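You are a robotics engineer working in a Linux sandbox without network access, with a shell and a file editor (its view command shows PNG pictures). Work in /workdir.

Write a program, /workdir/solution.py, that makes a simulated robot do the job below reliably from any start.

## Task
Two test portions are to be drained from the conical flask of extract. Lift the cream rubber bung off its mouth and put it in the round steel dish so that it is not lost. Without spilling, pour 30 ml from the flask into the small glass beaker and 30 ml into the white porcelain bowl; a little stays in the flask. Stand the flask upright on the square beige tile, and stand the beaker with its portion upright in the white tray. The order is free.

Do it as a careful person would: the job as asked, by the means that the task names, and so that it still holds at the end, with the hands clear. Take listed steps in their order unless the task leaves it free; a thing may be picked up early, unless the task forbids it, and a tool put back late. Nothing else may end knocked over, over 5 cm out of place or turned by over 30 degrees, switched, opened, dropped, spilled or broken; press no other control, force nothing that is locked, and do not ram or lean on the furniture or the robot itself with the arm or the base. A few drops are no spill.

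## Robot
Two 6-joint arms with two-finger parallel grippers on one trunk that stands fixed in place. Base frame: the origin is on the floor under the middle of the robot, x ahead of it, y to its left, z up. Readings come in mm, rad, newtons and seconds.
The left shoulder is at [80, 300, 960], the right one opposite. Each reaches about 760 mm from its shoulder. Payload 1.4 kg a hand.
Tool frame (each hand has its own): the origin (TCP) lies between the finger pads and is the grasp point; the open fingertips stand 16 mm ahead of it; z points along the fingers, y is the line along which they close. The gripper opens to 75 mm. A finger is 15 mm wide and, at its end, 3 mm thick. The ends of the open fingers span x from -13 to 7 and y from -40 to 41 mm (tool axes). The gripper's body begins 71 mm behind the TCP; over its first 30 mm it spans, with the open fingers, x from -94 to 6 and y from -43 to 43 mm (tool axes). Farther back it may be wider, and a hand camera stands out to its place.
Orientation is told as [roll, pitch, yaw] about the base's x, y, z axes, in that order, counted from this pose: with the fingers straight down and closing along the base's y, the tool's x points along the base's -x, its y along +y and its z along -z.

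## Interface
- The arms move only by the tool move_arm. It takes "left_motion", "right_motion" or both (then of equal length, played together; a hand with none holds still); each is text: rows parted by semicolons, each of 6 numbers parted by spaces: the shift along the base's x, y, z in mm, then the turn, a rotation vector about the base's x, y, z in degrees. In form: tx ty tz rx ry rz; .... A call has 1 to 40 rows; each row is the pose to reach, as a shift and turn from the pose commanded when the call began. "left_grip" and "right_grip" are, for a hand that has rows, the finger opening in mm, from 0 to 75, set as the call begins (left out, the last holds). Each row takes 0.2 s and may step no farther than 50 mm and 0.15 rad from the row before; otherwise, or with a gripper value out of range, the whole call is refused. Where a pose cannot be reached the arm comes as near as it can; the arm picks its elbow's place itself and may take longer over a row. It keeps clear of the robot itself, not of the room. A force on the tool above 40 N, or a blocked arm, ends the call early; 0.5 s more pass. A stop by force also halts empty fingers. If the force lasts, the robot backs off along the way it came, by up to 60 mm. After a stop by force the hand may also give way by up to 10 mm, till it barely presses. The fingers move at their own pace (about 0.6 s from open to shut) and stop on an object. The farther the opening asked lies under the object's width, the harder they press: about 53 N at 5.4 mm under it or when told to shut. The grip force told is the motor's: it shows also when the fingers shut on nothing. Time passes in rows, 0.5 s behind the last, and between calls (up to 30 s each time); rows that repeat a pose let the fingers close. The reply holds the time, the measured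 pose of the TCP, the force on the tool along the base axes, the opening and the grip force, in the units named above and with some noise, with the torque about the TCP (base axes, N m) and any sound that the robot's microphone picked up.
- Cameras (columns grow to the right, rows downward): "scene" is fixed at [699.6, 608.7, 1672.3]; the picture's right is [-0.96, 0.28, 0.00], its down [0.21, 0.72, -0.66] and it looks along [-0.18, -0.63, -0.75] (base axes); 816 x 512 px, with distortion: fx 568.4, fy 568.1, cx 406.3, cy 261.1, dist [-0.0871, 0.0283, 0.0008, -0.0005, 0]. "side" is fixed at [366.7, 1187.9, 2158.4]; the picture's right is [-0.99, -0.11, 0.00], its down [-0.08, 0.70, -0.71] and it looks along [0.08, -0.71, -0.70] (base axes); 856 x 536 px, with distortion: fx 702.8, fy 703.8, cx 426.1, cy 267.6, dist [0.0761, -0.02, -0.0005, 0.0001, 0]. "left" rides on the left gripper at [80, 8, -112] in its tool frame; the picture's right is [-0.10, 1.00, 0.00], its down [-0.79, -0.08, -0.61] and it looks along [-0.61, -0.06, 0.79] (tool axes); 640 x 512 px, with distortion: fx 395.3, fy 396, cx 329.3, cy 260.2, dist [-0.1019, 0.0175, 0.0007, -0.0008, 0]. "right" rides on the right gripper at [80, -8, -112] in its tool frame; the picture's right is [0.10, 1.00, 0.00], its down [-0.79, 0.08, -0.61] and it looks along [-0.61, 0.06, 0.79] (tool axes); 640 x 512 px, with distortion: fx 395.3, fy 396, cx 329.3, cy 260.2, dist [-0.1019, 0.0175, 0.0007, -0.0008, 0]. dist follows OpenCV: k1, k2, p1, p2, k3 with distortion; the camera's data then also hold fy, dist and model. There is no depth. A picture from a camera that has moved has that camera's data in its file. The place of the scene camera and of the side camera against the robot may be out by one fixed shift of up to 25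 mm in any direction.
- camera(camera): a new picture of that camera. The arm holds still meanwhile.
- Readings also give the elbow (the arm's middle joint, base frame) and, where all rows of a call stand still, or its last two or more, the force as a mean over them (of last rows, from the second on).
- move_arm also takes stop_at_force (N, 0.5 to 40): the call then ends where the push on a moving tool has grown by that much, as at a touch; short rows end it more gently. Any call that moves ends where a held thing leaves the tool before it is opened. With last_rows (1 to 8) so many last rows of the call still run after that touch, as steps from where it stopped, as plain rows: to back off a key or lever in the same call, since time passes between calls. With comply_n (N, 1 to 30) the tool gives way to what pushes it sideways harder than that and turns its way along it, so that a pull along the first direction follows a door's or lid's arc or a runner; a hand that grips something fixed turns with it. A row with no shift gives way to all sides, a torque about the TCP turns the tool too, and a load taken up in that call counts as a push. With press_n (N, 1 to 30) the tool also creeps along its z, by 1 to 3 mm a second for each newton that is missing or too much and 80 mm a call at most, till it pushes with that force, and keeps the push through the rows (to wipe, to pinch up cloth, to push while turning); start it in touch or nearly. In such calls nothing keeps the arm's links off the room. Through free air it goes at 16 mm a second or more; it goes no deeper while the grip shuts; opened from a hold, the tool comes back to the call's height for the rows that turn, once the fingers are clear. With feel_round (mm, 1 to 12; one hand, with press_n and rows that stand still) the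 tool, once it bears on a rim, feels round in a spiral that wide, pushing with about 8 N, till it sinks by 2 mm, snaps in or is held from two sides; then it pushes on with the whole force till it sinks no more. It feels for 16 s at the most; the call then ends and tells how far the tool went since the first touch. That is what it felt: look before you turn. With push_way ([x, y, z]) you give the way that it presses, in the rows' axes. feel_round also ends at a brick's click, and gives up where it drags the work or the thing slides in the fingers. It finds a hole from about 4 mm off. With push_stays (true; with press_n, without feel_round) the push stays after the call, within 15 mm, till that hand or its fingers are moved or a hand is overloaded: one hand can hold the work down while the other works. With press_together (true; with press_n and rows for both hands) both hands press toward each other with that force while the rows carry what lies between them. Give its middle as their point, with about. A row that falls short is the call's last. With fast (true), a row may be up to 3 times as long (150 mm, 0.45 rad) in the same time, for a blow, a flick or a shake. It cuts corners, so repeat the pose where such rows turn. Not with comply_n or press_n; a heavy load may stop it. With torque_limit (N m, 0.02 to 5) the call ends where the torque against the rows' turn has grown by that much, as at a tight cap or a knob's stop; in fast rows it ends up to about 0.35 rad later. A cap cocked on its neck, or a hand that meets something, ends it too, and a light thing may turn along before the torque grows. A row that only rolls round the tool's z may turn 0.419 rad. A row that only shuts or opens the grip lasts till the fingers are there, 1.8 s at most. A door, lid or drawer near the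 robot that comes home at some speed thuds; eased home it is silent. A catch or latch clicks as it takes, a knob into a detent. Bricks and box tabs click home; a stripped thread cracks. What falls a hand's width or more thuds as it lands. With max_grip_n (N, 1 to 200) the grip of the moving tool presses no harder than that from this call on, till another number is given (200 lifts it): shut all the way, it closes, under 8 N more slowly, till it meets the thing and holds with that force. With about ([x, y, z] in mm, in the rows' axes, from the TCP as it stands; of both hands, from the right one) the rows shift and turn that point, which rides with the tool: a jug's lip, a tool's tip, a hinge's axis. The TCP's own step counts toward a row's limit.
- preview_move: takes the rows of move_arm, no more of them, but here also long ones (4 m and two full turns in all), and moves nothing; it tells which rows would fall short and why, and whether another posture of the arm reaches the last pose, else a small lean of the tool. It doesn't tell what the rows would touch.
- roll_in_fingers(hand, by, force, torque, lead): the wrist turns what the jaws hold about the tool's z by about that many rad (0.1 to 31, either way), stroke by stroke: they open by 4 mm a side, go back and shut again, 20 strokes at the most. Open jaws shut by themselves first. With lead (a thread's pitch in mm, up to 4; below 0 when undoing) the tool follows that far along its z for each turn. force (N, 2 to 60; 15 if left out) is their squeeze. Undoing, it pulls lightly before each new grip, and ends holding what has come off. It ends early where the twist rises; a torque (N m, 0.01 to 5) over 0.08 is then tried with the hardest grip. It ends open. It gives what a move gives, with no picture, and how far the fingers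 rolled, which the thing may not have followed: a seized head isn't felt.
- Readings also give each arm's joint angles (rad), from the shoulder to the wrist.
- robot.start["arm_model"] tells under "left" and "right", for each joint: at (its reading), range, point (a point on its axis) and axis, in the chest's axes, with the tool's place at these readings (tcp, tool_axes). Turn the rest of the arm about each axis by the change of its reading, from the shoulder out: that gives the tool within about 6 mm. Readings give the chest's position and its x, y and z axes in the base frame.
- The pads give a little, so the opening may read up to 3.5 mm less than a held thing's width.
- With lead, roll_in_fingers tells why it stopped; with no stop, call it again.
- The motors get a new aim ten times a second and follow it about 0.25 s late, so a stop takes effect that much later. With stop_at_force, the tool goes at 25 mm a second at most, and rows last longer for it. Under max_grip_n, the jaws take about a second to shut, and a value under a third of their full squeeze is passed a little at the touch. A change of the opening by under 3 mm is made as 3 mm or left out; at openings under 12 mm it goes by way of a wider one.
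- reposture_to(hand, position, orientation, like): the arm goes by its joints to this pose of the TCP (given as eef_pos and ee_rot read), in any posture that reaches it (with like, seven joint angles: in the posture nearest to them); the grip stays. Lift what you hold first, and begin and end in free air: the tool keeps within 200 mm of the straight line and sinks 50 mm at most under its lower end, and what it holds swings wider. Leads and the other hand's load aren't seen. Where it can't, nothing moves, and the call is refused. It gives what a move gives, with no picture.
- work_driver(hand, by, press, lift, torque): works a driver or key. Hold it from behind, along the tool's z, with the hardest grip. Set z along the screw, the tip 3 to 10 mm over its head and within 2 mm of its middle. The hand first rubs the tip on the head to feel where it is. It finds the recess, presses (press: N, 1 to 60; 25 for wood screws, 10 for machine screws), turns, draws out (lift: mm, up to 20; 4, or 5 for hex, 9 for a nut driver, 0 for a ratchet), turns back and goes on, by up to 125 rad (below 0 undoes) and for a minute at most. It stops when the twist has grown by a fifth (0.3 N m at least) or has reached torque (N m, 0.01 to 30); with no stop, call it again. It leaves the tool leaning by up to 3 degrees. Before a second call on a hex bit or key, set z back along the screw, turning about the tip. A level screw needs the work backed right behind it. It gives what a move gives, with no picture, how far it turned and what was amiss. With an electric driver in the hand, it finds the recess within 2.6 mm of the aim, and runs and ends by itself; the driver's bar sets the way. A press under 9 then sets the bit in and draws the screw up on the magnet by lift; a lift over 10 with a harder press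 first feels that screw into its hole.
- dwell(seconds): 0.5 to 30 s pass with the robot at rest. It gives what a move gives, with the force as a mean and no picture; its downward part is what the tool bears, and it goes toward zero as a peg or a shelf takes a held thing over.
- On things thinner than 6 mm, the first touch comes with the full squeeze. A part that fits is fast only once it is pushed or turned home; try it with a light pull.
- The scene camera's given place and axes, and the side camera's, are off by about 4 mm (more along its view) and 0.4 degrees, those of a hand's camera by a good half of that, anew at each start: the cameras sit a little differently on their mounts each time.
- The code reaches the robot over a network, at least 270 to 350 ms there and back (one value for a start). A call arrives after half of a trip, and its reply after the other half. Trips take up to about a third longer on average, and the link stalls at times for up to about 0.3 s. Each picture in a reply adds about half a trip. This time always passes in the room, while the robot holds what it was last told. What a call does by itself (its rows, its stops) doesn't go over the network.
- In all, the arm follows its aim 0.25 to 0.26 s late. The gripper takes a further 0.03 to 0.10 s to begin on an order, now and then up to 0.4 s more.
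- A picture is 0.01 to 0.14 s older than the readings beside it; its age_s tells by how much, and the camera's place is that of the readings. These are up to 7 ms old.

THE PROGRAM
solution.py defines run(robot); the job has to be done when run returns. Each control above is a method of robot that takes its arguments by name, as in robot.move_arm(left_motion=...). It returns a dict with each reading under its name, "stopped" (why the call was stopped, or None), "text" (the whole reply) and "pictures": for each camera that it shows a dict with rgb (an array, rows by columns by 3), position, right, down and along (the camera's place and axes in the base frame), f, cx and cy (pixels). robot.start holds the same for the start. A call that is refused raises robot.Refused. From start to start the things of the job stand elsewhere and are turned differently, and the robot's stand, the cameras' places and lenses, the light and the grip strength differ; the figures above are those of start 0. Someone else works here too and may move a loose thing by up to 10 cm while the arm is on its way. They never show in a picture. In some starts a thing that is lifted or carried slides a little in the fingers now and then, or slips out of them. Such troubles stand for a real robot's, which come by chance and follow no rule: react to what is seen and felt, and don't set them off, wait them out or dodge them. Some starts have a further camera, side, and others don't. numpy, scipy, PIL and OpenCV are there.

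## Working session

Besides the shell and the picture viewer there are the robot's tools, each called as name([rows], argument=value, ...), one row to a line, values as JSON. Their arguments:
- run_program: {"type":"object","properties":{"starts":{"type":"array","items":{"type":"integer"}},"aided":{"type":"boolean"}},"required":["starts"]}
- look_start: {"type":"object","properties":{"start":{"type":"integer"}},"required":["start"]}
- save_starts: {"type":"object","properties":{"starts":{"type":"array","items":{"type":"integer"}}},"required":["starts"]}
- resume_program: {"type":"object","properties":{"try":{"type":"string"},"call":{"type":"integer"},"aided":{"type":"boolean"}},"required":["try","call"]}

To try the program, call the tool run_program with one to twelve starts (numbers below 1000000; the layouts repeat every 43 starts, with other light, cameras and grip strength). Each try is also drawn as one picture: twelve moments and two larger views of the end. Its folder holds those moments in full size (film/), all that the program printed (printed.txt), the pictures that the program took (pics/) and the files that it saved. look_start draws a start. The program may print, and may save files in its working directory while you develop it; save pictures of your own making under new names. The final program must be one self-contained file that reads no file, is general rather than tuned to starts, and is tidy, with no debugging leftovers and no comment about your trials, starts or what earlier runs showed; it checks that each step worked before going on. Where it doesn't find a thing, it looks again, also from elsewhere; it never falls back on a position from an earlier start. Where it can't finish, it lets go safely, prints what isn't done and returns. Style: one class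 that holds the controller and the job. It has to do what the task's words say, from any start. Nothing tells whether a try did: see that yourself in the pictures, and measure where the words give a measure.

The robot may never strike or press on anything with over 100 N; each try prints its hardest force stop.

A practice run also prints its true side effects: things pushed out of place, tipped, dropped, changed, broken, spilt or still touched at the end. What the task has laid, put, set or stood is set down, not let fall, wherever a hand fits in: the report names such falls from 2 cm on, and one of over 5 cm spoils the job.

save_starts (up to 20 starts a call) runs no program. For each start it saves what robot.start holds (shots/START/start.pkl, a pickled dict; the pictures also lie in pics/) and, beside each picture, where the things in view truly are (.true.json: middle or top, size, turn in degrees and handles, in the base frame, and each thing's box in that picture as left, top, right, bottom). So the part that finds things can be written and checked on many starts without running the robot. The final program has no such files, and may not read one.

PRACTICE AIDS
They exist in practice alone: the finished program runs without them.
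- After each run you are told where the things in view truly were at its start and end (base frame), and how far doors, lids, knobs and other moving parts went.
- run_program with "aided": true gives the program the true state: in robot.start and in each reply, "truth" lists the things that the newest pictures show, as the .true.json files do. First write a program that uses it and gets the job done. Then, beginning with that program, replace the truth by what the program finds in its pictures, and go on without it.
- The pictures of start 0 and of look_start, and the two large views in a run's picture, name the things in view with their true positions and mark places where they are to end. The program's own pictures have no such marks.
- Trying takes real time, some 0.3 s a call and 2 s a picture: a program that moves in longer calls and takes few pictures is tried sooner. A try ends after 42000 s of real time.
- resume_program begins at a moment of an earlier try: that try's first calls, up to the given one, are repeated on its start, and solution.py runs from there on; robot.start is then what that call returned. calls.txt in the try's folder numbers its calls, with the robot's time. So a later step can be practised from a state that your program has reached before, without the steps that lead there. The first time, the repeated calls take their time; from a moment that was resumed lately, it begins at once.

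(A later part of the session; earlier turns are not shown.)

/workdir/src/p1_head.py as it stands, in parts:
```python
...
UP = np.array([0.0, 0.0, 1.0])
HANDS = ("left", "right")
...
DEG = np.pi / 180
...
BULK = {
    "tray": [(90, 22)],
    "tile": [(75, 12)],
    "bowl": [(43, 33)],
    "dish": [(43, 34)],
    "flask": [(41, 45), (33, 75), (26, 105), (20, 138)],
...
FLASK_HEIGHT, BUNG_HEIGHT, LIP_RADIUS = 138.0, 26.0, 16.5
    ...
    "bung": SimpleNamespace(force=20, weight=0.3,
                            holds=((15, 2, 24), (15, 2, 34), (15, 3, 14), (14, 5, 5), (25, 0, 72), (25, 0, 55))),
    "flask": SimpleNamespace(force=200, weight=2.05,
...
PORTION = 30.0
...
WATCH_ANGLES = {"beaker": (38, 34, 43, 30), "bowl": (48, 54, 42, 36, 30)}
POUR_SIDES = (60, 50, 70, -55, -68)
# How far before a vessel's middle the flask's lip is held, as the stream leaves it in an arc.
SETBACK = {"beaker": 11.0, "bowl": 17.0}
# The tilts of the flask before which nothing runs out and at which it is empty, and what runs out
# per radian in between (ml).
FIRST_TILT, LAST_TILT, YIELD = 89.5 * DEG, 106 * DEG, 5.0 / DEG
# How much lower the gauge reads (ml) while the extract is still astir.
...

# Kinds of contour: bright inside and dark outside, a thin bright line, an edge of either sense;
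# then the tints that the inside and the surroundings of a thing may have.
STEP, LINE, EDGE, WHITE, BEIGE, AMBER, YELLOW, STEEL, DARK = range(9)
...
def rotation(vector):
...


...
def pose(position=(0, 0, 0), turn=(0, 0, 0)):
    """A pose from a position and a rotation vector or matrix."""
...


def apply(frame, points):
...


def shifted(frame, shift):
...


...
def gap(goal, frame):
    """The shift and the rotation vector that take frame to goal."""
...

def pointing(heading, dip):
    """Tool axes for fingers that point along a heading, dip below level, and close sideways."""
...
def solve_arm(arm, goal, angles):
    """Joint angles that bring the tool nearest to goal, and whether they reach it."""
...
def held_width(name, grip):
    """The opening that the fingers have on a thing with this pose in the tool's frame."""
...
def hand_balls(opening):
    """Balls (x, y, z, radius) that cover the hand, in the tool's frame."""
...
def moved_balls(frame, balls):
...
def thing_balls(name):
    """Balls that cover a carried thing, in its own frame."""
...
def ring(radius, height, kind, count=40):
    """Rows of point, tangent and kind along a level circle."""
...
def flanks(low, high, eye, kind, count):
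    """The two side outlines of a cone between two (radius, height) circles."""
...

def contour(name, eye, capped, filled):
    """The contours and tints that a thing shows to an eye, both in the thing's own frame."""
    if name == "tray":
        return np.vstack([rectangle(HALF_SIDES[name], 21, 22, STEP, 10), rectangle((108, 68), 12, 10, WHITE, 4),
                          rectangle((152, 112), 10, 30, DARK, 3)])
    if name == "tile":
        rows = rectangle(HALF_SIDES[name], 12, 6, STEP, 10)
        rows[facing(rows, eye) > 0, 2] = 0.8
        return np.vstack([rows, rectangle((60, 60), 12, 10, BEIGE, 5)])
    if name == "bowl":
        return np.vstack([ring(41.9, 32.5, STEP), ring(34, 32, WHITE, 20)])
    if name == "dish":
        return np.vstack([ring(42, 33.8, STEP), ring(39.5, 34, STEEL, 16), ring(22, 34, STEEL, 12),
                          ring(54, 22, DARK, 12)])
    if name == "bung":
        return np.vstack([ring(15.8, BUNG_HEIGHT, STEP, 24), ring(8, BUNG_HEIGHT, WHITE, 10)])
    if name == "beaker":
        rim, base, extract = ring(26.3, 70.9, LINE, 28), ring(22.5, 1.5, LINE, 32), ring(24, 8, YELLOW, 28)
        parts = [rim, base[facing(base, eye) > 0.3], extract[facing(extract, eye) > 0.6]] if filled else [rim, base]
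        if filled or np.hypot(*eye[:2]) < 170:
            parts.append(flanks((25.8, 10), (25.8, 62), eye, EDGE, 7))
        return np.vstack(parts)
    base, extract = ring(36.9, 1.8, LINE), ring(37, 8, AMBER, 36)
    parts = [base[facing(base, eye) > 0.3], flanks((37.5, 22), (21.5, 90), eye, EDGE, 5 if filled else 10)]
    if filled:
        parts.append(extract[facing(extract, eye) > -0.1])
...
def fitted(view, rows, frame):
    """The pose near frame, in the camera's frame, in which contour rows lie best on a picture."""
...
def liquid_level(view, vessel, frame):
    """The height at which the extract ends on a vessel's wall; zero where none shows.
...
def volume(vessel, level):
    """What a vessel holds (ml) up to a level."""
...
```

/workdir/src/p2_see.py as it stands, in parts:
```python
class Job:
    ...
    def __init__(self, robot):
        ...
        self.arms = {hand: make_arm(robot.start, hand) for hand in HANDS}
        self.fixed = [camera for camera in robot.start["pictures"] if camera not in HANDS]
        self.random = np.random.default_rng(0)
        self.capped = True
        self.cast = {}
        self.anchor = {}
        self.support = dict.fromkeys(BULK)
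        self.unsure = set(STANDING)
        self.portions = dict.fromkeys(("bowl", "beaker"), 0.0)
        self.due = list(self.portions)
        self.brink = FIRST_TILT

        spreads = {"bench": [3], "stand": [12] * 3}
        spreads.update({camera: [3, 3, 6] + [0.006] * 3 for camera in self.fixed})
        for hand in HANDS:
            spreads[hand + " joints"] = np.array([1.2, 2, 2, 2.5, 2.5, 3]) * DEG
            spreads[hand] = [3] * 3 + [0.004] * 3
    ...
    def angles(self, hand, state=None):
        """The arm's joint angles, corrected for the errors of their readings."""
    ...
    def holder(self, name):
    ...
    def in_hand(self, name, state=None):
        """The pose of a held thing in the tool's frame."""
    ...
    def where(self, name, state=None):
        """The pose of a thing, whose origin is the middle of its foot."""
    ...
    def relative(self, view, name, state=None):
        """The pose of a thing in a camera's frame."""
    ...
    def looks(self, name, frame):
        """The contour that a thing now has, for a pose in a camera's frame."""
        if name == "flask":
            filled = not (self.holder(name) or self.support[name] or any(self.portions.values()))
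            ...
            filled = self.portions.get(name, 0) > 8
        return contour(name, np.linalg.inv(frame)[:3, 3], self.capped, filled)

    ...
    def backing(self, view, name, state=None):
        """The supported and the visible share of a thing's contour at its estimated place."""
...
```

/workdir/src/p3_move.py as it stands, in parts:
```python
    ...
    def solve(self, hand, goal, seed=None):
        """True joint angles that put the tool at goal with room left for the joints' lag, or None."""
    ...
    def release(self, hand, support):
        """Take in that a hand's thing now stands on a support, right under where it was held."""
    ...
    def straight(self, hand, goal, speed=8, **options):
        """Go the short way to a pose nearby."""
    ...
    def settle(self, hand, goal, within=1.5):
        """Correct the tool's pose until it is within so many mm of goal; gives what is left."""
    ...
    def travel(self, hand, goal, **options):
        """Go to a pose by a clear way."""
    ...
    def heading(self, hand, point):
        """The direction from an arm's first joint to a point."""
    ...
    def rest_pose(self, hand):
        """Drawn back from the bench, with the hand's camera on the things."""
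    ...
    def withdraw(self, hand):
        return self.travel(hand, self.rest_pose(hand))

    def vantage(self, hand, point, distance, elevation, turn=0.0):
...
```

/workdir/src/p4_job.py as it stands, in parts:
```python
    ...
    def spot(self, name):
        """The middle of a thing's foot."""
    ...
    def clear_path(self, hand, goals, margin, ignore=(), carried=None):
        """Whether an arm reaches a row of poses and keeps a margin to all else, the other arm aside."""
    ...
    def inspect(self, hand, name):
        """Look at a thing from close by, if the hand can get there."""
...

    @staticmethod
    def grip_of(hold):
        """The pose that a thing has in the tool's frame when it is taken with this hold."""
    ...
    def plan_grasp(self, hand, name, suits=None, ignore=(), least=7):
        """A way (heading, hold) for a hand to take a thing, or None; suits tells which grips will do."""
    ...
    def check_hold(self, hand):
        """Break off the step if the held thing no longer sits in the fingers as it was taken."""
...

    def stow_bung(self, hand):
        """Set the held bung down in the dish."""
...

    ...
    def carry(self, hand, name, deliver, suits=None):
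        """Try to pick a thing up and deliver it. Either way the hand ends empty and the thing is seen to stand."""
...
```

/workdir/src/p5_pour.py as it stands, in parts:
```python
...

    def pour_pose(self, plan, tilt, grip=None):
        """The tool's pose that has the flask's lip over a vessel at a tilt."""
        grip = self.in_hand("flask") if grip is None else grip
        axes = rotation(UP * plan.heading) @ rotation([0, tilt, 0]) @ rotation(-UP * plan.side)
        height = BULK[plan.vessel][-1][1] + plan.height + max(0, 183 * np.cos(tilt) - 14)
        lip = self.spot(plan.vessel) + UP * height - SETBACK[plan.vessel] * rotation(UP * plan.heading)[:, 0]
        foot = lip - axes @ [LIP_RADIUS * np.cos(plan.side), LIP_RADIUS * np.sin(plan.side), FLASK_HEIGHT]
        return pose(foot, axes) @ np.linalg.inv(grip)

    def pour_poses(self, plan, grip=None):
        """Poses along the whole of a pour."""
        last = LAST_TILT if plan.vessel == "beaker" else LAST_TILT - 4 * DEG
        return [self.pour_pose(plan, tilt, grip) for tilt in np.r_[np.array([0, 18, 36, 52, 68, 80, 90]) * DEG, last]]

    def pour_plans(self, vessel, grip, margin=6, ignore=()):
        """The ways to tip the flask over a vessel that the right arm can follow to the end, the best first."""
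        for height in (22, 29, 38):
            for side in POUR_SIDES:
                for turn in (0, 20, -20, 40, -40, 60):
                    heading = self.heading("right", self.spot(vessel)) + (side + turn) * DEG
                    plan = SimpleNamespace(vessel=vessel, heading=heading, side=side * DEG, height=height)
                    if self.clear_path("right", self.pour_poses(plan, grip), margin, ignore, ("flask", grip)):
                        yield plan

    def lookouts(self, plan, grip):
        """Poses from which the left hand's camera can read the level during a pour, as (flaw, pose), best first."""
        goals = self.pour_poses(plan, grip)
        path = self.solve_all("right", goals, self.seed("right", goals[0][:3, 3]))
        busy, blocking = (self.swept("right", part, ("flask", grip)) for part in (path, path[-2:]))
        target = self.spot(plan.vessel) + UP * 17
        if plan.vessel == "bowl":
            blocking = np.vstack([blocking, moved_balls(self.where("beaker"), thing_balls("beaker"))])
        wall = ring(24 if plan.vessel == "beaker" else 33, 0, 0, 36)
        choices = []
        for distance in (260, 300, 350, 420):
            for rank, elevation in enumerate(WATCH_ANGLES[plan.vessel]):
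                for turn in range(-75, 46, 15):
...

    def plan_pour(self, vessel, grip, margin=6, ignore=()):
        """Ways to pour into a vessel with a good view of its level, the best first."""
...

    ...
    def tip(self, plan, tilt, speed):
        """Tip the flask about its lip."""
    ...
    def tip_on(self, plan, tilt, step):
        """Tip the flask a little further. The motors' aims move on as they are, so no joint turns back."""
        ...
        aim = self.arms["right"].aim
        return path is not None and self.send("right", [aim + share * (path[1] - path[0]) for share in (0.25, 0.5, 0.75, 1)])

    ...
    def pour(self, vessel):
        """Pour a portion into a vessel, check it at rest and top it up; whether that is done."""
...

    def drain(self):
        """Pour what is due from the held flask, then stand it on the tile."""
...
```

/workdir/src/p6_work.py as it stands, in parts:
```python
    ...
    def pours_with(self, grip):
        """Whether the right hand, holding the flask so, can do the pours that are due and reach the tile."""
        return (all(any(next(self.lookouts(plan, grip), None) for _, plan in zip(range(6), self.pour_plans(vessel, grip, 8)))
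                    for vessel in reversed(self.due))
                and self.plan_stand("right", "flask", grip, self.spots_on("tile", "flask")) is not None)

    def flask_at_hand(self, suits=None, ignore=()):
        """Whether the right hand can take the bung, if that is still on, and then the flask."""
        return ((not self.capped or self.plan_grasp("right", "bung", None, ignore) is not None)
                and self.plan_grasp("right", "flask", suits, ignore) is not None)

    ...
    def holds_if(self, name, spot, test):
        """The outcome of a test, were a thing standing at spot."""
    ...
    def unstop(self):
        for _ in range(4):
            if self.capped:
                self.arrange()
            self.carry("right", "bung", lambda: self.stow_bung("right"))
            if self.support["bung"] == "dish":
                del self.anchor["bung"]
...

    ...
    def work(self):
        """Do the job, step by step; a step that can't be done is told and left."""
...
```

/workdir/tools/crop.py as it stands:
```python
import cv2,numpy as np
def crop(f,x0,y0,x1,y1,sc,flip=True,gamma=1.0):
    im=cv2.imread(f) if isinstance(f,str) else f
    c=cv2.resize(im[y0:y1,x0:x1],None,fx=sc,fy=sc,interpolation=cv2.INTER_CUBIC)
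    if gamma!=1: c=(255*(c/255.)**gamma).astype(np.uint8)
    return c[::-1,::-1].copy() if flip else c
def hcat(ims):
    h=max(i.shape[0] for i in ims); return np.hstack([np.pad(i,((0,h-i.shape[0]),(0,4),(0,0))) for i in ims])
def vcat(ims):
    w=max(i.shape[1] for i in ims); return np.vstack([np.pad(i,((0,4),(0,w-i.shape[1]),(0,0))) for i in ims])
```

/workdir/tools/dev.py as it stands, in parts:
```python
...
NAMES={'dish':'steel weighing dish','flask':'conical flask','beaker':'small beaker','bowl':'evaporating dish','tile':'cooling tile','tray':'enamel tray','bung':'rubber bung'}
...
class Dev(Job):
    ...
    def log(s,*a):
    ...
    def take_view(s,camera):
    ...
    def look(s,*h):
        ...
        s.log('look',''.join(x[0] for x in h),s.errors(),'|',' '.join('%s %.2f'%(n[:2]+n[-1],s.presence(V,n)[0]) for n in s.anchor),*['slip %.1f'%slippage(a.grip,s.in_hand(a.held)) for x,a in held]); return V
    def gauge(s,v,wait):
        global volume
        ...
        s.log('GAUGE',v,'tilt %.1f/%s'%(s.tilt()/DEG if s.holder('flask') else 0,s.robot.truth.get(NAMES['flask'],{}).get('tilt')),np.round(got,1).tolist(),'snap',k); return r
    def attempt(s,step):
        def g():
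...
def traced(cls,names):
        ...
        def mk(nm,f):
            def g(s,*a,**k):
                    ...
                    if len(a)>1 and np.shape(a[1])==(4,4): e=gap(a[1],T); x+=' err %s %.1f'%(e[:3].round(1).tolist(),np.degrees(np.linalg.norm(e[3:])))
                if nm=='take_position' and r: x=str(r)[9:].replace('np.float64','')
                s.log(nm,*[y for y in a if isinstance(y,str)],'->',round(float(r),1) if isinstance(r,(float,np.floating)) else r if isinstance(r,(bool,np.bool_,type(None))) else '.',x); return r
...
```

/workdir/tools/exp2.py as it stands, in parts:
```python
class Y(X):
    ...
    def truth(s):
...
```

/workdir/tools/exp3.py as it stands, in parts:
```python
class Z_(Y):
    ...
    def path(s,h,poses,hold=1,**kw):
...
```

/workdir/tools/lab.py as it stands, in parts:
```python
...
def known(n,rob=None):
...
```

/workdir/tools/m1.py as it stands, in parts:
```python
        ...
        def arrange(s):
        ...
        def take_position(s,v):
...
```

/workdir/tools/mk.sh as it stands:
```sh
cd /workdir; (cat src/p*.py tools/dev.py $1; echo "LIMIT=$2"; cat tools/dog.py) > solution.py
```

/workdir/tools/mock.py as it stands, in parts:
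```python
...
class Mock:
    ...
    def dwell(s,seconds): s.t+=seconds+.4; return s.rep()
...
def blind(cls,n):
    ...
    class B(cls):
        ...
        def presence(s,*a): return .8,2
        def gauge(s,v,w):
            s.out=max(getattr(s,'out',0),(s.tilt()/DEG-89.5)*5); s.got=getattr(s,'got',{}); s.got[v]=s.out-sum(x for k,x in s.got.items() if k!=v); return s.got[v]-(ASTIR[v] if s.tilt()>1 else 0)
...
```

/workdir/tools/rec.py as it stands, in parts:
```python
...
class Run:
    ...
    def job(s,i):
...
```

View /workdir/view/a.png

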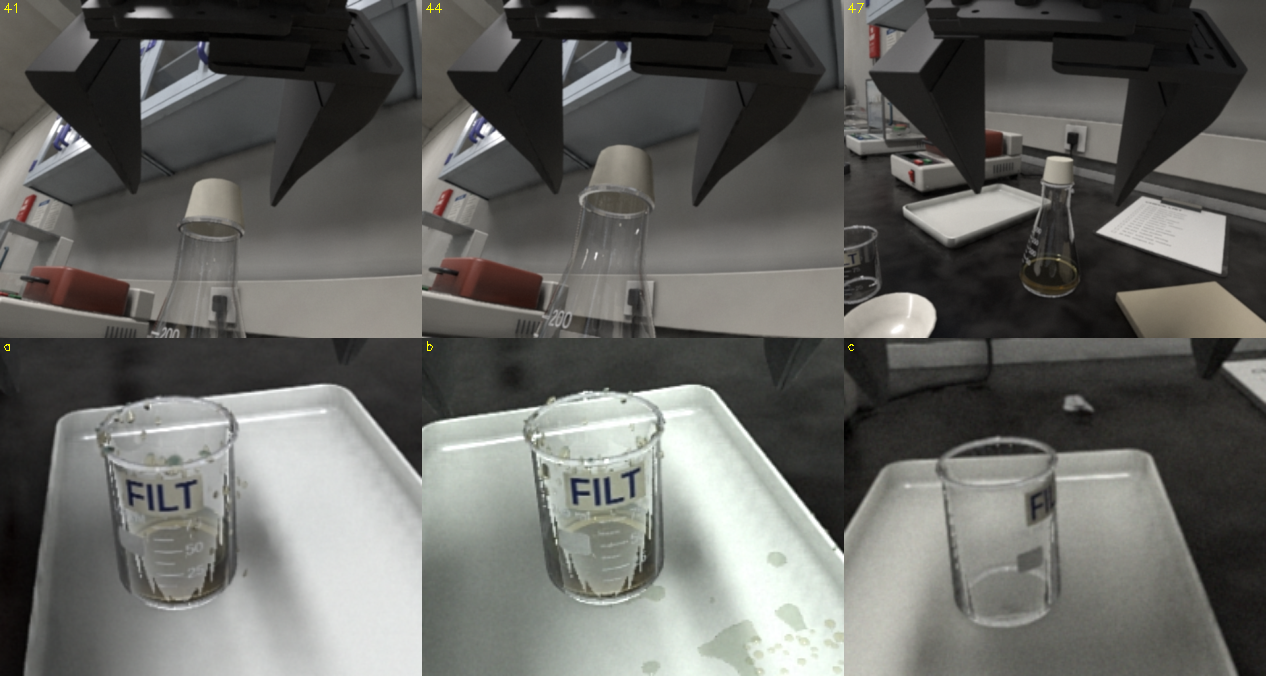

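```bash
cd /workdir; export OMP_NUM_THREADS=1 OPENBLAS_NUM_THREADS=1; cp -r src /workdir/tools/src_012
for r in runs/00[89]_* runs/01[012]_*; do grep -A1 "reach_for right bung -> True" $r/log.txt | grep "grip" | sed 's/.*dip/dip/'; done | awk '{printf "%s/%s ", $2,$4}'; echo; cat tools/m1.py
python - <<'EOF'
s=open('src/p5_pour.py').read()
a=s.index("    def pour_pose("); b=s.index("    def lookouts(")
s=s[:a]+'''    def pour_pose(self, plan, tilt, grip=None):
        """The tool's pose for a tilt of the flask, with the lip as low over the vessel as the hand allows."""
        grip = self.in_hand("flask") if grip is None else grip
        radius, rim = BULK[plan.vessel][0]
        axes = rotation(UP * plan.heading) @ rotation([0, tilt, 0]) @ rotation(-UP * plan.side)
        lip = UP * (rim + max(0, 205 * np.cos(tilt) - 6)) - SETBACK[plan.vessel] * rotation(UP * plan.heading)[:, 0]
        flask = pose(lip - axes @ [LIP_RADIUS * np.cos(plan.side), LIP_RADIUS * np.sin(plan.side), FLASK_HEIGHT], axes)
        tool = flask @ np.linalg.inv(grip)
        x, y, z, size = np.vstack([moved_balls(tool, hand_balls(held_width("flask", grip))),
                                   moved_balls(flask, thing_balls("flask"))]).T
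        floor = np.clip(rim - 2 * (np.hypot(x, y) - size - radius - 2), 5, rim) + RIM_GAP
        return shifted(tool, self.spot(plan.vessel) + UP * (max((floor + size - z).max(), 0) + plan.rise))

    def pour_poses(self, plan, grip=None):
        """Poses along the whole of a pour."""
        tilts = np.r_[np.array([0, 18, 36, 52, 68, 80, 89]) * DEG, LAST_TILT[plan.vessel]]
        return [self.pour_pose(plan, tilt, grip) for tilt in tilts]

    def fall(self, plan, grip):
        """How high the lip is over the vessel's rim while the extract runs."""
        mouth = apply(self.pour_pose(plan, LAST_TILT[plan.vessel] - 5 * DEG, grip) @ grip, UP * FLASK_HEIGHT)
        return mouth[2] - LIP_RADIUS - self.spot(plan.vessel)[2] - BULK[plan.vessel][0][1]

    def pour_plans(self, vessel, grip, margin=6, highest=40):
        """The ways to tip the flask over a vessel that the right arm can follow to the end, the lowest first."""
        ahead = self.heading("right", self.spot(vessel))
        kinds = [SimpleNamespace(vessel=vessel, heading=0, side=side * DEG, rise=rise)
                 for side in POUR_SIDES for rise in (0, 5, 11, 18, 26)]
        for fall, kind in sorted(((self.fall(kind, grip), kind) for kind in kinds), key=lambda entry: entry[0]):
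            for turn in (0, 10, -10, 20, -20, 30, -30, 45, -45, 60) if fall <= highest else ():
                plan = SimpleNamespace(**{**vars(kind), "heading": ahead + kind.side + turn * DEG, "fall": fall})
                goals = self.pour_poses(plan, grip)
                if all(self.clear_path("right", part, margin, [vessel], ("flask", grip)) for part in (goals,)):
                    yield plan

'''+s[b:]
open('src/p5_pour.py','w').write(s)
s=open('src/p1_head.py').read()
s=s.replace("POUR_SIDES = (60, 50, 70, -55, -68)","POUR_SIDES = (40, 50, 60, 70, -45, -57, -68)")
s=s.replace('SETBACK = {"beaker": 11.0, "bowl": 17.0}','SETBACK = {"beaker": 12.0, "bowl": 19.0}\nRIM_GAP = 4.0')
s=s.replace("FIRST_TILT, LAST_TILT, YIELD = 89.5 * DEG, 106 * DEG, 5.0 / DEG",'FIRST_TILT, YIELD = 89.5 * DEG, 5.0 / DEG\nLAST_TILT = {"bowl": 99 * DEG, "beaker": 104 * DEG}')
open('src/p1_head.py','w').write(s)
EOF
cat > /tmp/a.py <<'EOF'
import sys; sys.path.insert(0,'/workdir/tools')
from lab import *
for n in range(40):
    j,X=known(n); j.capped=False; g=j.grip_of((108,5,18)); out=[]
    for order in ((99,104),(104,99)):
        LAST_TILT.update(bowl=order[0]*DEG,beaker=order[1]*DEG)
        for v in ('bowl','beaker'):
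            p=next(j.pour_plans(v,g),None); out.append('  -   ' if p is None else '%2d/%3d'%(p.fall,round(p.side/DEG)))
    print('%2d'%n,*out,end='   ||  ' if n%3<2 else '\n')
EOF
time python /tmp/a.py
```

```text
24/32.9 15/31.7 24/31.4 24/32.9 15/38.7 14/31.4 14/31.2 24/34.0 25/35.3 13/29.6 24/31.2 14/33.0 24/30.4 24/30.9 24/31.8 24/33.7 24/33.8 14/32.8 24/31.1 14/31.0 24/32.5 14/31.5 24/31.7 24/30.4 5/0.0 4/38.4 55/0.0 13/31.9 24/31.6 
from mock import *
for n in map(int,sys.argv[1:]):
    r=Mock(n); t0=time.time(); out=['%2d'%n]
    class J(blind(Job,n)):
        def carry(s,h,name,*a):
            p=s.spot(name); t=time.time(); Job.carry(s,h,name,*a); out.append('%s%s>%s'%(h[0].upper(),name[:2],s.support[name] or (s.spot(name)[:2].round().astype(int).tolist())))
        def arrange(s):
            t=time.time(); Job.arrange(s); out.append('arr%ds'%(time.time()-t))
        def take_position(s,v):
            p=Job.take_position(s,v)
            if p is None: out.append(v+' NONE'); return p
            e=(s.tool('left')@s.arms['left'].mount)[:3,3]-s.spot(v)-UP*17
            out.append('%s(%d,%d,%d|d%d e%d f%.2f)'%(v[:2],round(p.side/DEG),round((p.heading-p.side-s.heading('right',s.spot(v)))/DEG),p.height,np.linalg.norm(e),np.degrees(np.arcsin(e[2]/np.linalg.norm(e))),next(s.lookouts(p,s.in_hand('flask')),[9])[0])); return p
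    j=J(r)
    import io,contextlib; f=io.StringIO()
    with contextlib.redirect_stdout(f): j.work()
    print(*out,f.getvalue().replace('\n',' '),'sim %d real %d'%(r.t,time.time()-t0),flush=True)
 0  8/ 40  6/-45  5/ 40  6/-45   ||   1  8/ 40  5/ 40  5/ 40  5/ 40   ||   2  8/ 40  5/ 40  5/ 40  5/ 40
 3  8/ 40 14/-68  5/ 40 13/-68   ||   4  8/ 40  5/ 40  5/ 40  5/ 40   ||   5  9/-45   -     6/-45   -   
 6  8/ 40  7/ 50  5/ 40  8/ 50   ||   7  8/ 40  6/-45  5/ 40  6/-45   ||   8  8/ 40  5/ 40  5/ 40  5/ 40
 9  8/ 40  5/ 40  5/ 40  5/ 40   ||  10  9/-45  5/ 40  6/-45  5/ 40   ||  11  9/-45  5/ 40  7/ 50  5/ 40
12  8/ 40  9/-57  5/ 40  9/-57   ||  13 15/ 50  7/ 50 15/ 60  8/ 50   ||  14  9/-45  7/ 50  6/-45  8/ 50
15  8/ 40  7/ 50  5/ 40  8/ 50   ||  16  9/-45   -     7/ 50   -      ||  17  8/ 40  5/ 40  5/ 40  5/ 40
18  8/ 40  9/-57  5/ 40  9/-57   ||  19  8/ 40  5/ 40  5/ 40  5/ 40   ||  20  9/-45  7/ 50  6/-45  8/ 50
21  8/ 40  5/ 40  5/ 40  5/ 40   ||  22  8/ 40  5/ 40  5/ 40  5/ 40   ||  23  8/ 40 14/-68  5/ 40 13/-68
24  8/ 40  7/ 50  5/ 40  8/ 50   ||  25  8/ 40   -     5/ 40   -      ||  26  8/ 40 10/ 60  5/ 40 10/ 60
27  8/ 40  5/ 40  5/ 40  5/ 40   ||  28  8/ 40  5/ 40  5/ 40  5/ 40   ||  29  8/ 40  5/ 40  5/ 40  5/ 40
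30  8/ 40  5/ 40  5/ 40  5/ 40   ||  31  9/-45   -     6/-45   -      ||  32  8/ 40  7/ 50  5/ 40  6/-45
33  8/ 40  5/ 40  5/ 40  5/ 40   ||  34  9/-45  6/-45  6/-45  6/-45   ||  35  9/-45   -     6/-45   -   
36  8/ 40  5/ 40  5/ 40  5/ 40   ||  37  9/-45  5/ 40  6/-45  5/ 40   ||  38  9/-45  9/-57  6/-45  9/-57
39  8/ 40  5/ 40  5/ 40  5/ 40   ||  grep: runs/008_start15/log.txt: No such file or directory
grep: runs/008_start25/log.txt: No such file or directory
grep: runs/008_start27/log.txt: No such file or directory
grep: runs/008_start3/log.txt: No such file or directory
grep: runs/008_start31/log.txt: No such file or directory
grep: runs/008_start35/log.txt: No such file or directory
grep: runs/009_start15/log.txt: No such file or directory
grep: runs/009_start25/log.txt: No such file or directory
grep: runs/009_start27/log.txt: No such file or directory
grep: runs/009_start3/log.txt: No such file or directory
grep: runs/009_start31/log.txt: No such file or directory
grep: runs/009_start35/log.txt: No such file or directory

real	0m44.195s
user	0m43.584s
sys	0m0.140s
```

```bash
cd /workdir; export OMP_NUM_THREADS=1 OPENBLAS_NUM_THREADS=1
python - <<'EOF'
def sub(s,a,b):
    assert s.count(a)==1,a
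    return s.replace(a,b)
s=open('src/p5_pour.py').read()
s=sub(s,'''                goals = self.pour_poses(plan, grip)
                if all(self.clear_path("right", part, margin, [vessel], ("flask", grip)) for part in (goals,)):
''','''                if self.clear_path("right", self.pour_poses(plan, grip), margin, [vessel], ("flask", grip)):
''')
s=sub(s,'''        kinds = [SimpleNamespace(vessel=vessel, heading=0, side=side * DEG, rise=rise)
                 for side in POUR_SIDES for rise in (0, 5, 11, 18, 26)]
        for fall, kind in sorted(((self.fall(kind, grip), kind) for kind in kinds), key=lambda entry: entry[0]):
            for turn in (0, 10, -10, 20, -20, 30, -30, 45, -45, 60) if fall <= highest else ():
                plan = SimpleNamespace(**{**vars(kind), "heading": ahead + kind.side + turn * DEG, "fall": fall})
''','''        kinds = [SimpleNamespace(vessel=vessel, heading=0, side=side * DEG, rise=rise)
                 for side in POUR_SIDES for rise in (0, 5, 11, 18)]
        for kind in kinds:
            kind.fall = self.fall(kind, grip)
            kind.flaw = 0.025 * kind.fall + 0.15 * (kind.side < 0)
        for kind in sorted(kinds, key=lambda kind: kind.flaw):
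            for turn in (0, 12, -12, 25, -25, 40, -40, 55, -55) if kind.fall <= highest else ():
                plan = SimpleNamespace(**{**vars(kind), "heading": ahead + kind.side + turn * DEG})
''')
s=sub(s,"to the end, the lowest first","to the end, the best first")
a=s.index("    def plan_pour("); b=s.index("    def take_position(")
s=s[:a]+'''    def plan_pour(self, vessel, grip):
        """Ways to pour into a vessel with a good view of its level, the best first."""
        ranked = []
        for _, plan in zip(range(16), self.pour_plans(vessel, grip)):
            if len(ranked) > 2 and min(flaw for flaw, _ in ranked) < plan.flaw + 0.15:
                break
            ranked += [(flaw + plan.flaw, plan) for _, (flaw, _) in zip([0], self.lookouts(plan, grip))]
        return [plan for _, plan in sorted(ranked, key=lambda entry: entry[0])]

'''+s[b:]
a=s.index("    def gauge("); b=s.index("    def drain(")
s=s[:a]+'''    def gauge(self, vessel):
        """What a vessel holds (ml), as the left hand's camera reads it."""
        view = self.take_view("left")
        frame = self.relative(view, vessel)
        edges = contour(vessel, np.linalg.inv(frame)[:3, 3], filled=True)
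        return volume(vessel, liquid_level(view, vessel, fitted(view, edges, frame)))

    def lean(self, plan):
        """Tip the flask to where it is about to run; whether it and the vessel are then where they should be."""
        planned = self.spot(plan.vessel)
        for short, speed in ((28, 18), (12, 10)):
            arrived = self.tip(plan, self.brink - short * DEG, speed)
            self.look(*HANDS)
            self.check_hold("right")
            if not arrived or np.linalg.norm(self.spot(plan.vessel) - planned) > 12:
                return False
        return True

    def dose(self, plan):
        """Tip on, step by step, until what the vessel holds and what is on its way make a portion.

        Each step frees some more extract, which takes seconds to run out. The gauge corrects this reckoning.
        """
        vessel, rate = plan.vessel, YIELD[plan.vessel]
        before = amount = self.portions[vessel]
        tilt = min(self.brink + 0.4 * (PORTION - amount) / rate - 0.4 * DEG, LAST_TILT[vessel])
        tipped, astir = self.tip(plan, tilt, 10), False
        for _ in range(16):
            for glance in range(7):
                coming = max(self.tilt() - self.brink, 0) * rate
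                run = coming * (0.28 if glance else 0.45)
                reading = self.gauge(vessel)
                astir = astir or abs(reading - before) > 0.8
                if reading < LEAST_READING[vessel]:
                    error = min(LEAST_READING[vessel] - amount - run, 0)
                else:
                    error = reading + astir * ASTIR[vessel] - amount - run
                amount += run + 0.45 * np.clip(error, -6, 8)
                self.portions[vessel] = amount
                self.brink += run / rate
                if amount + 0.5 * (coming - run) > PORTION - 0.6:
                    self.brink = min(self.brink, self.tilt())
                    return
                if glance >= 2 and amount + coming - run < PORTION:
                    break
            wanted = np.clip(0.75 * (PORTION + 1 - amount - coming + run), 2, 8.5)
            step = min(wanted / rate, LAST_TILT[vessel] - tilt)
            if not tipped or step < 0.1 * DEG or not self.tip_on(plan, tilt, step):
                return
            tilt += step

    def pour(self, vessel):
        """Pour a portion into a vessel, check it at rest and top it up; whether that is done."""
        arm, plan = self.arms["right"], None
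        for _ in range(4):
            plan = plan or self.take_position(vessel)
            if plan is None:
                break
            before = self.portions[vessel]
            try:
                ready = self.lean(plan)
                if ready:
                    self.dose(plan)
            finally:
                if arm.held:
                    arm.weight -= 0.01 * (self.portions[vessel] - before)
                    self.tip(plan, max(self.tilt() - 25 * DEG, 0), 18)
                    self.tip(plan, 0, 22)
            self.look(*HANDS)
            if not ready:
                plan = None
                continue
            self.reply = self.robot.dwell(seconds=3)
            self.portions[vessel] = np.median([self.gauge(vessel) for _ in range(3)])
            if self.portions[vessel] > PORTION - 3 or self.brink > LAST_TILT[vessel] - 0.5 * DEG:
                self.due.remove(vessel)
                break
        self.withdraw("left")
        return vessel not in self.due

'''+s[b:]
s=sub(s,"for share in (0.25, 0.5, 0.75, 1)])","for share in (0.3, 0.7, 1)])")
open('src/p5_pour.py','w').write(s)

s=open('src/p1_head.py').read()
a=s.index("# How far before a vessel's middle"); b=s.index("# Kinds of contour")
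s=s[:a]+'''# How far before a vessel's middle the flask's lip is held, as the stream leaves it in an arc, and how
# far flask and hand keep off the rim.
SETBACK = {"beaker": 12.0, "bowl": 19.0}
RIM_GAP = 4.0
# The tilt at which the flask begins to run; for each pour, the greatest tilt and the ml per radian.
FIRST_TILT = 89.5 * DEG
LAST_TILT = {"beaker": 98.5 * DEG, "bowl": 104 * DEG}
YIELD = {"beaker": 6.0 / DEG, "bowl": 4.2 / DEG}
# The least that the gauge can read, and how much lower it reads while the extract is astir (ml).
LEAST_READING = {"beaker": 12.0, "bowl": 6.0}
ASTIR = {"beaker": -1.9, "bowl": 3.3}

'''+s[b:]
s=sub(s,"(15, 3, 14), (14, 5, 5), (25","(15, 3, 14), (25")
s=sub(s,'''def contour(name, eye, capped, filled):
    """The contours and tints that a thing shows to an eye, both in the thing's own frame."""''','''def contour(name, eye, capped=False, filled=False, on_white=False):
    """The contours and tints that a thing shows to an eye, both in the thing's own frame."""''')
s=sub(s,'''    if name == "beaker":
        rim, base''','''    if name == "beaker" and on_white:
        sides = flanks((25.8, 6), (25.8, 60), eye, STEP, 12) * [1, 1, 1, -1, -1, -1, 1]
        return np.vstack([sides, ring(27, 70.9, EDGE, 12)])
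    if name == "beaker":
        rim, base''')
open('src/p1_head.py','w').write(s)

s=open('src/p2_see.py').read()
s=sub(s,'dict.fromkeys(("bowl", "beaker"), 0.0)','dict.fromkeys(("beaker", "bowl"), 0.0)')
s=sub(s,'''        return contour(name, np.linalg.inv(frame)[:3, 3], self.capped, filled)''','''        on_white = self.support[name] == "tray" and not self.holder(name)
        return contour(name, np.linalg.inv(frame)[:3, 3], self.capped, filled, on_white)''')
open('src/p2_see.py','w').write(s)

s=open('src/p4_job.py').read()
a=s.index("    def stow_bung("); b=s.index("    @staticmethod\n    def attempt")
s=s[:a]+'''    def over_dish(self, grip, axes, height):
        """The tool's pose that has the bung's lowest point at a height over the middle of the dish."""
        balls = moved_balls(pose(turn=axes) @ grip, thing_balls("bung"))
        ahead = 4 * rotation(UP * np.arctan2(axes[1, 2], axes[0, 2]))[:, 0]
        return pose(self.spot("dish") + ahead + UP * (height - (balls[:, 2] - balls[:, 3]).min()), axes)

    def plan_stow(self, hand, grip):
        """Tool axes with which a hand can reach into the dish with the bung, or None."""
        for turn in (0, -20, 20, -40, 40):
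            for dip in (46, 54, 62, 72):
                axes = pointing(self.heading(hand, self.spot("dish")) + turn * DEG, dip * DEG)
                goals = [self.over_dish(grip, axes, height) for height in (12, 65)]
                if self.clear_path(hand, goals, 9, ["dish"], (None, None)):
                    return axes
        return None

    def stow_bung(self, hand):
        """Set the held bung down in the dish."""
        grip = self.in_hand("bung")
        for _ in range(4):
            self.inspect(hand, "dish")
            planned, axes = self.spot("dish"), self.plan_stow(hand, grip)
            if axes is None or not self.travel(hand, self.over_dish(grip, axes, 65)):
                continue
            self.look(hand)
            if np.linalg.norm(self.spot("dish") - planned) > 12:
                continue
            self.straight(hand, self.over_dish(grip, axes, 26))
            self.look(hand)
            self.settle(hand, self.over_dish(grip, axes, 16))
            self.straight(hand, self.over_dish(grip, axes, 5), speed=2, weight=0.0)
            above = shifted(self.tool(hand), UP * 65)
            self.release(hand, "dish")
            self.grip(hand, 48)
            self.straight(hand, above)
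            self.grip(hand, 75)
            return True
        return False

'''+s[b:]
open('src/p4_job.py','w').write(s)

s=open('src/p6_work.py').read()
s=sub(s,"self.pour_plans(vessel, grip, 8)))\n                    for vessel in reversed(self.due))","self.pour_plans(vessel, grip, 8, 14)))\n                    for vessel in self.due)")
s=sub(s,'''    def flask_at_hand(self, suits=None, ignore=()):
        """Whether the right hand can take the bung, if that is still on, and then the flask."""
        return ((not self.capped or self.plan_grasp("right", "bung", None, ignore) is not None)
''','''    def hand_for_bung(self, ignore=()):
        """A hand that can take the bung and reach into the dish with it, or None."""
        for hand in ("right", "left"):
            if self.plan_grasp(hand, "bung", lambda grip: self.plan_stow(hand, grip) is not None, ignore):
                return hand
        return None

    def flask_at_hand(self, suits=None, ignore=()):
        """Whether the bung can be taken, if it is still on, and then the flask by the right hand."""
        return ((not self.capped or self.hand_for_bung(ignore) is not None)
''')
s=sub(s,'''            if self.capped:
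                self.arrange()
            self.carry("right", "bung", lambda: self.stow_bung("right"))
''','''            if self.capped and not self.hand_for_bung():
                self.arrange()
            hand = self.hand_for_bung() or "right"
            self.carry(hand, "bung", lambda: self.stow_bung(hand))
            self.withdraw("left")
''')
open('src/p6_work.py','w').write(s)

s=open('src/p3_move.py').read()
s=sub(s,'''        return self.travel(hand, self.rest_pose(hand))
''','''        goal = self.rest_pose(hand)
        return np.linalg.norm(gap(goal, self.tool(hand))[:3]) < 20 or self.travel(hand, goal)
''')
open('src/p3_move.py','w').write(s)

s=open('tools/dev.py').read()
a=s.index("    def gauge("); b=s.index("    def attempt(")
s=s[:a]+'''    def gauge(s,v):
        t=s.tilt()/DEG if s.holder('flask') else 0; s.tag='gauge %s %.1f'%(v,t); k=len(s.snaps)
        try: r=super().gauge(v)
        finally: s.tag=''
        x=''; T=s.robot.truth.get(NAMES['flask']); V=s.robot.truth.get(NAMES[v])
        if T and V and t>60:
            F=s.where('flask'); d=F[:3,2]*[1,1,0]; d/=np.linalg.norm(d); m=np.subtract(T['centre'],V['centre'])+69*F[:3,2]; x='lip %d %d %d'%(m@d,np.cross(d,m)[2],m[2]-16.5-BULK[v][0][1]/2)
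        s.log('GAUGE',v,'%.1f/%s'%(t,T and T.get('tilt')),'%.1f'%r,'est %.1f'%s.portions[v],'snap',k,x); return r
'''+s[b:]
open('tools/dev.py','w').write(s)
s=open('tools/mock.py').read()
s=sub(s,"def gauge(s,v,w):","def gauge(s,v):")
open('tools/mock.py','w').write(s)
s=open('tools/m1.py').read(); s=s.replace("p.height","p.fall"); open('tools/m1.py','w').write(s)
EOF
cd tools; (timeout 550 python m1.py $(seq 0 19) > /tmp/m1a.txt 2>&1 &) ; timeout 550 python m1.py $(seq 20 39) > /tmp/m1b.txt 2>&1; sleep 5; cat /tmp/m1a.txt /tmp/m1b.txt | sed 's/Rbu>dish //; s/Rfl>tile Lbe>tray //; s/arr[012]s //g; s/ sim / /; s/real //'
```

```text
 0 be(50,40,8|d349 e37 f0.09) bo(40,55,5|d299 e35 f0.19) done  241 6
 1 be(40,40,5|d349 e37 f0.09) bo(50,40,7|d349 e47 f0.09) done  240 4
 2 Lbu>dish be(40,40,8|d349 e37 f0.09) bo(50,55,9|d349 e47 f0.09) done  246 6
 3 be(70,12,14|d349 e38 f0.09) bo(50,40,7|d349 e47 f0.09) done  233 7
 4 be(40,55,7|d349 e33 f0.14) bo(40,55,6|d349 e35 f0.24) done  242 9
 5 be(70,12,11|d349 e33 f0.14) bo(60,55,8|d299 e47 f0.04) mock: short row right 71 [ 0.33  1.41  0.45 -0.09  0.93 -0.13] mock: short row right 71 [ 0.33  1.41  0.45 -0.1   0.93 -0.13] mock: short row right 71 [ 0.33  1.41  0.45 -0.11  0.93 -0.13] done  236 10
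 6 be(60,12,12|d419 e37 f0.16) bo(40,55,6|d349 e29 f0.29) done  238 7
 7 be(50,25,10|d419 e37 f0.16) bo(40,55,11|d349 e29 f0.29) done  236 7
 8 be(40,55,5|d349 e38 f0.09) bo(50,55,7|d349 e47 f0.09) done  239 7
 9 be(40,40,5|d349 e37 f0.09) bo(40,55,5|d349 e47 f0.09) done  240 5
10 be(40,40,5|d349 e38 f0.09) bo(50,40,7|d349 e47 f0.09) done  238 5
11 Lfl>[683, 59] arr8s be(40,40,5|d349 e37 f0.09) bo(50,55,12|d349 e47 f0.09) done  284 16
12 Lbu>dish be(50,40,9|d349 e37 f0.09) bo(50,55,8|d349 e47 f0.09) done  244 7
13 Lfl>[585, -68] arr40s be(40,40,5|d349 e38 f0.09) bo(60,40,13|d349 e41 f0.19) done  286 51
14 be(60,25,12|d349 e37 f0.09) bo(50,55,10|d349 e41 f0.19) done  239 6
15 be(50,25,8|d349 e37 f0.09) bo(40,40,5|d349 e41 f0.19) mock: short row left 131 [ 0.25  0.77  0.77  1.51  1.07 -1.37] mock: short row left 132 [ 0.25  0.77  0.77  1.51  1.07 -1.37] mock: short row left 132 [ 0.25  0.77  0.77  1.51  1.07 -1.37] done  241 4
16 Rfl>[735, -14] arr13s be(70,12,11|d419 e37 f0.16) bo(50,40,9|d349 e47 f0.09) done  287 24
17 be(40,55,7|d349 e37 f0.09) bo(40,55,6|d349 e29 f0.29) done  241 6
18 be(60,12,10|d349 e37 f0.09) bo(40,55,5|d299 e36 f0.19) done  238 6
19 be(40,55,7|d349 e37 f0.09) bo(40,55,6|d349 e35 f0.24) done  243 4
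20 be(60,25,10|d349 e37 f0.09) bo(60,55,10|d299 e48 f0.04) done  237 5
21 be(40,40,7|d419 e37 f0.16) bo(50,55,10|d349 e35 f0.24) done  239 7
22 be(40,40,7|d349 e33 f0.14) bo(50,55,10|d349 e47 f0.09) done  240 4
23 Lfl>[707, 59] arr13s be(60,25,11|d349 e37 f0.09) be(60,25,11|d349 e37 f0.09) be(60,25,11|d349 e37 f0.09) be(60,25,11|d349 e37 f0.09) Rfl>[709, 60] be(60,25,11|d349 e37 f0.09) be(60,25,11|d349 e37 f0.09) be(60,25,11|d349 e37 f0.09) be(60,25,11|d349 e37 f0.09) Rfl>[712, 62] be(60,25,11|d349 e37 f0.09) be(60,25,11|d349 e37 f0.09) be(60,25,11|d349 e37 f0.09) be(60,25,11|d349 e37 f0.09) Rfl>[715, 64] be(60,25,11|d349 e37 f0.09) be(60,25,11|d349 e37 f0.09) be(60,25,11|d349 e37 f0.09) be(60,25,11|d349 e37 f0.09) Rfl>[718, 66] Lbe>tray the flask is not in its place on the tile; the beaker holds 0 ml; the bowl holds 0 ml  533 45
24 be(60,25,10|d349 e38 f0.09) bo(50,40,7|d349 e47 f0.09) done  237 6
25 Lbe>[705, 60] Lfl>[735, -42] arr27s be(70,12,10|d349 e33 f0.14) bo(40,55,6|d349 e47 f0.09) done  337 39
26 Rfl>[732, -14] arr9s be(70,25,14|d349 e38 f0.09) bo(40,55,5|d299 e35 f0.19) done  287 17
27 be(40,55,7|d349 e37 f0.09) bo(50,40,10|d349 e41 f0.19) done  242 6
28 Lfl>[708, 9] arr7s be(40,40,7|d419 e37 f0.16) bo(50,55,10|d349 e41 f0.19) done  281 14
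29 be(40,40,5|d349 e37 f0.09) bo(40,55,5|d349 e41 f0.19) done  242 6
30 Rfl>[707, -14] arr7s be(40,40,5|d349 e34 f0.14) bo(40,55,5|d349 e47 f0.09) done  285 13
31 Lbu>dish Lfl>[657, 134] arr14s be(70,12,11|d300 e37 f0.04) bo(50,40,9|d299 e47 f0.04) done  289 21
32 be(40,40,5|d349 e33 f0.14) bo(40,55,6|d349 e41 f0.19) done  241 7
33 Lfl>[707, 9] arr5s be(40,40,5|d349 e37 f0.09) bo(50,40,7|d349 e41 f0.19) done  290 12
34 be(40,40,5|d349 e37 f0.09) bo(60,55,10|d299 e47 f0.04) done  239 5
35 Lfl>[732, 9] arr12s be(70,12,11|d419 e37 f0.16) bo(60,40,15|d349 e41 f0.19) done  282 27
36 be(40,40,7|d419 e38 f0.16) bo(50,55,10|d349 e47 f0.09) done  237 5
37 be(40,55,7|d349 e33 f0.14) bo(50,55,10|d299 e35 f0.19) done  242 7
38 Lbu>dish Lfl>[732, 59] arr6s be(60,25,11|d349 e37 f0.09) bo(60,55,10|d349 e47 f0.09) done  284 12
39 be(40,40,5|d349 e37 f0.09) bo(50,40,7|d349 e47 f0.09) done  241 5
```

```bash
cd /workdir/tools; export OMP_NUM_THREADS=1 OPENBLAS_NUM_THREADS=1
cat > /tmp/a.py <<'EOF'
import sys; sys.path.insert(0,'/workdir/tools')
from mock import *
n=23
class J(blind(Job,n)):
    def lean(s,plan):
        q=s.angles('right')
        for t in range(0,100,6):
            r,ok=solve_arm(s.arms['right'],s.pour_pose(plan,t*DEG),q); q=r; print(t,ok,s.solve('right',s.pour_pose(plan,t*DEG),q) is not None,r.round(2))
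        raise SystemExit
J(Mock(n)).work()
EOF
python /tmp/a.py
cat > /tmp/b.py <<'EOF'
import sys; sys.path.insert(0,'/workdir/tools')
from rec import *
for r,i in (('012_start1',184),('012_start24',175),('012_start13',224),('012_start31',106),('012_start15',None)):
    R=Run(r); i=i or [i for i,x in enumerate(R.snaps) if x['job']['support']['beaker']=='tray'][:1]
    if i==[]: continue
    i=np.ravel(i)[0]; j=R.job(i); p=j.spot('beaker'); V=j.look('left'); print(r,[j.backing(v,'beaker').round(2) for v in V],(p-R.snaps[i]['truth']['small beaker']['centre']).round()[:2],(j.spot('beaker')-R.snaps[i]['truth']['small beaker']['centre']).round()[:2],[round(j.holds_if('beaker',j.spot('beaker')+d,lambda:j.presence(V,'beaker')[0]),2) for d in ([0,0,0],[40,0,0],[0,40,0],[-30,-30,0],[0,-70,0])])
EOF
python /tmp/b.py | sed 's/np.float64//g; s/array//g'
```

```text
0 True True [ 0.46  0.96  0.74  0.1   0.97 -0.13]
6 True True [ 0.47  0.98  0.66  0.22  1.01 -0.25]
12 True True [ 0.49  1.01  0.57  0.33  1.06 -0.36]
18 True True [ 0.5   1.04  0.49  0.42  1.11 -0.46]
24 False False [ 0.52  1.06  0.45  0.49  1.17 -0.56]
30 False False [ 0.54  1.06  0.45  0.52  1.23 -0.66]
36 True True [ 0.56  1.06  0.47  0.52  1.29 -0.75]
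42 True True [ 0.58  1.04  0.53  0.5   1.36 -0.83]
48 True True [ 0.6   1.03  0.61  0.46  1.43 -0.91]
54 True True [ 0.62  1.02  0.68  0.41  1.5  -0.99]
60 True True [ 0.64  1.02  0.74  0.35  1.57 -1.07]
66 True True [ 0.66  1.03  0.8   0.29  1.64 -1.15]
72 True True [ 0.68  1.05  0.85  0.23  1.72 -1.23]
78 True True [ 0.7   1.08  0.89  0.16  1.79 -1.31]
84 True True [ 0.72  1.12  0.92  0.09  1.86 -1.38]
90 True True [ 0.74  1.15  0.91  0.07  1.93 -1.47]
96 True True [ 0.76  1.17  0.9   0.04  2.   -1.55]
012_start1 [([0.6, 1. ]), ([0.64, 1.  ]), ([0.42, 1.  ])] [ 4. -1.] [ 2. -3.] [(0.52), (0.1), (0.28), (0.11), (0.09)]
012_start24 [([0.62, 1.  ]), ([0.54, 1.  ]), ([0.62, 1.  ])] [-12.   6.] [-12.   7.] [(0.56), (0.18), (0.15), (0.12), (0.09)]
012_start13 [([0.75, 1.  ]), ([0.55, 1.  ]), ([0.56, 1.  ])] [-12.  -6.] [-11.   1.] [(0.59), (0.15), (0.15), (0.1), (0.09)]
012_start31 [([0.64, 1.  ]), ([0.45, 1.  ]), ([0.6, 1. ])] [1. 2.] [-2.  0.] [(0.54), (0.18), (0.12), (0.06), (0.06)]
012_start15 [([0.5, 1. ]), ([0.54, 1.  ]), ([0.42, 1.  ])] [-4. -6.] [-2. -4.] [(0.46), (0.15), (0.19), (0.08), (0.11)]
```

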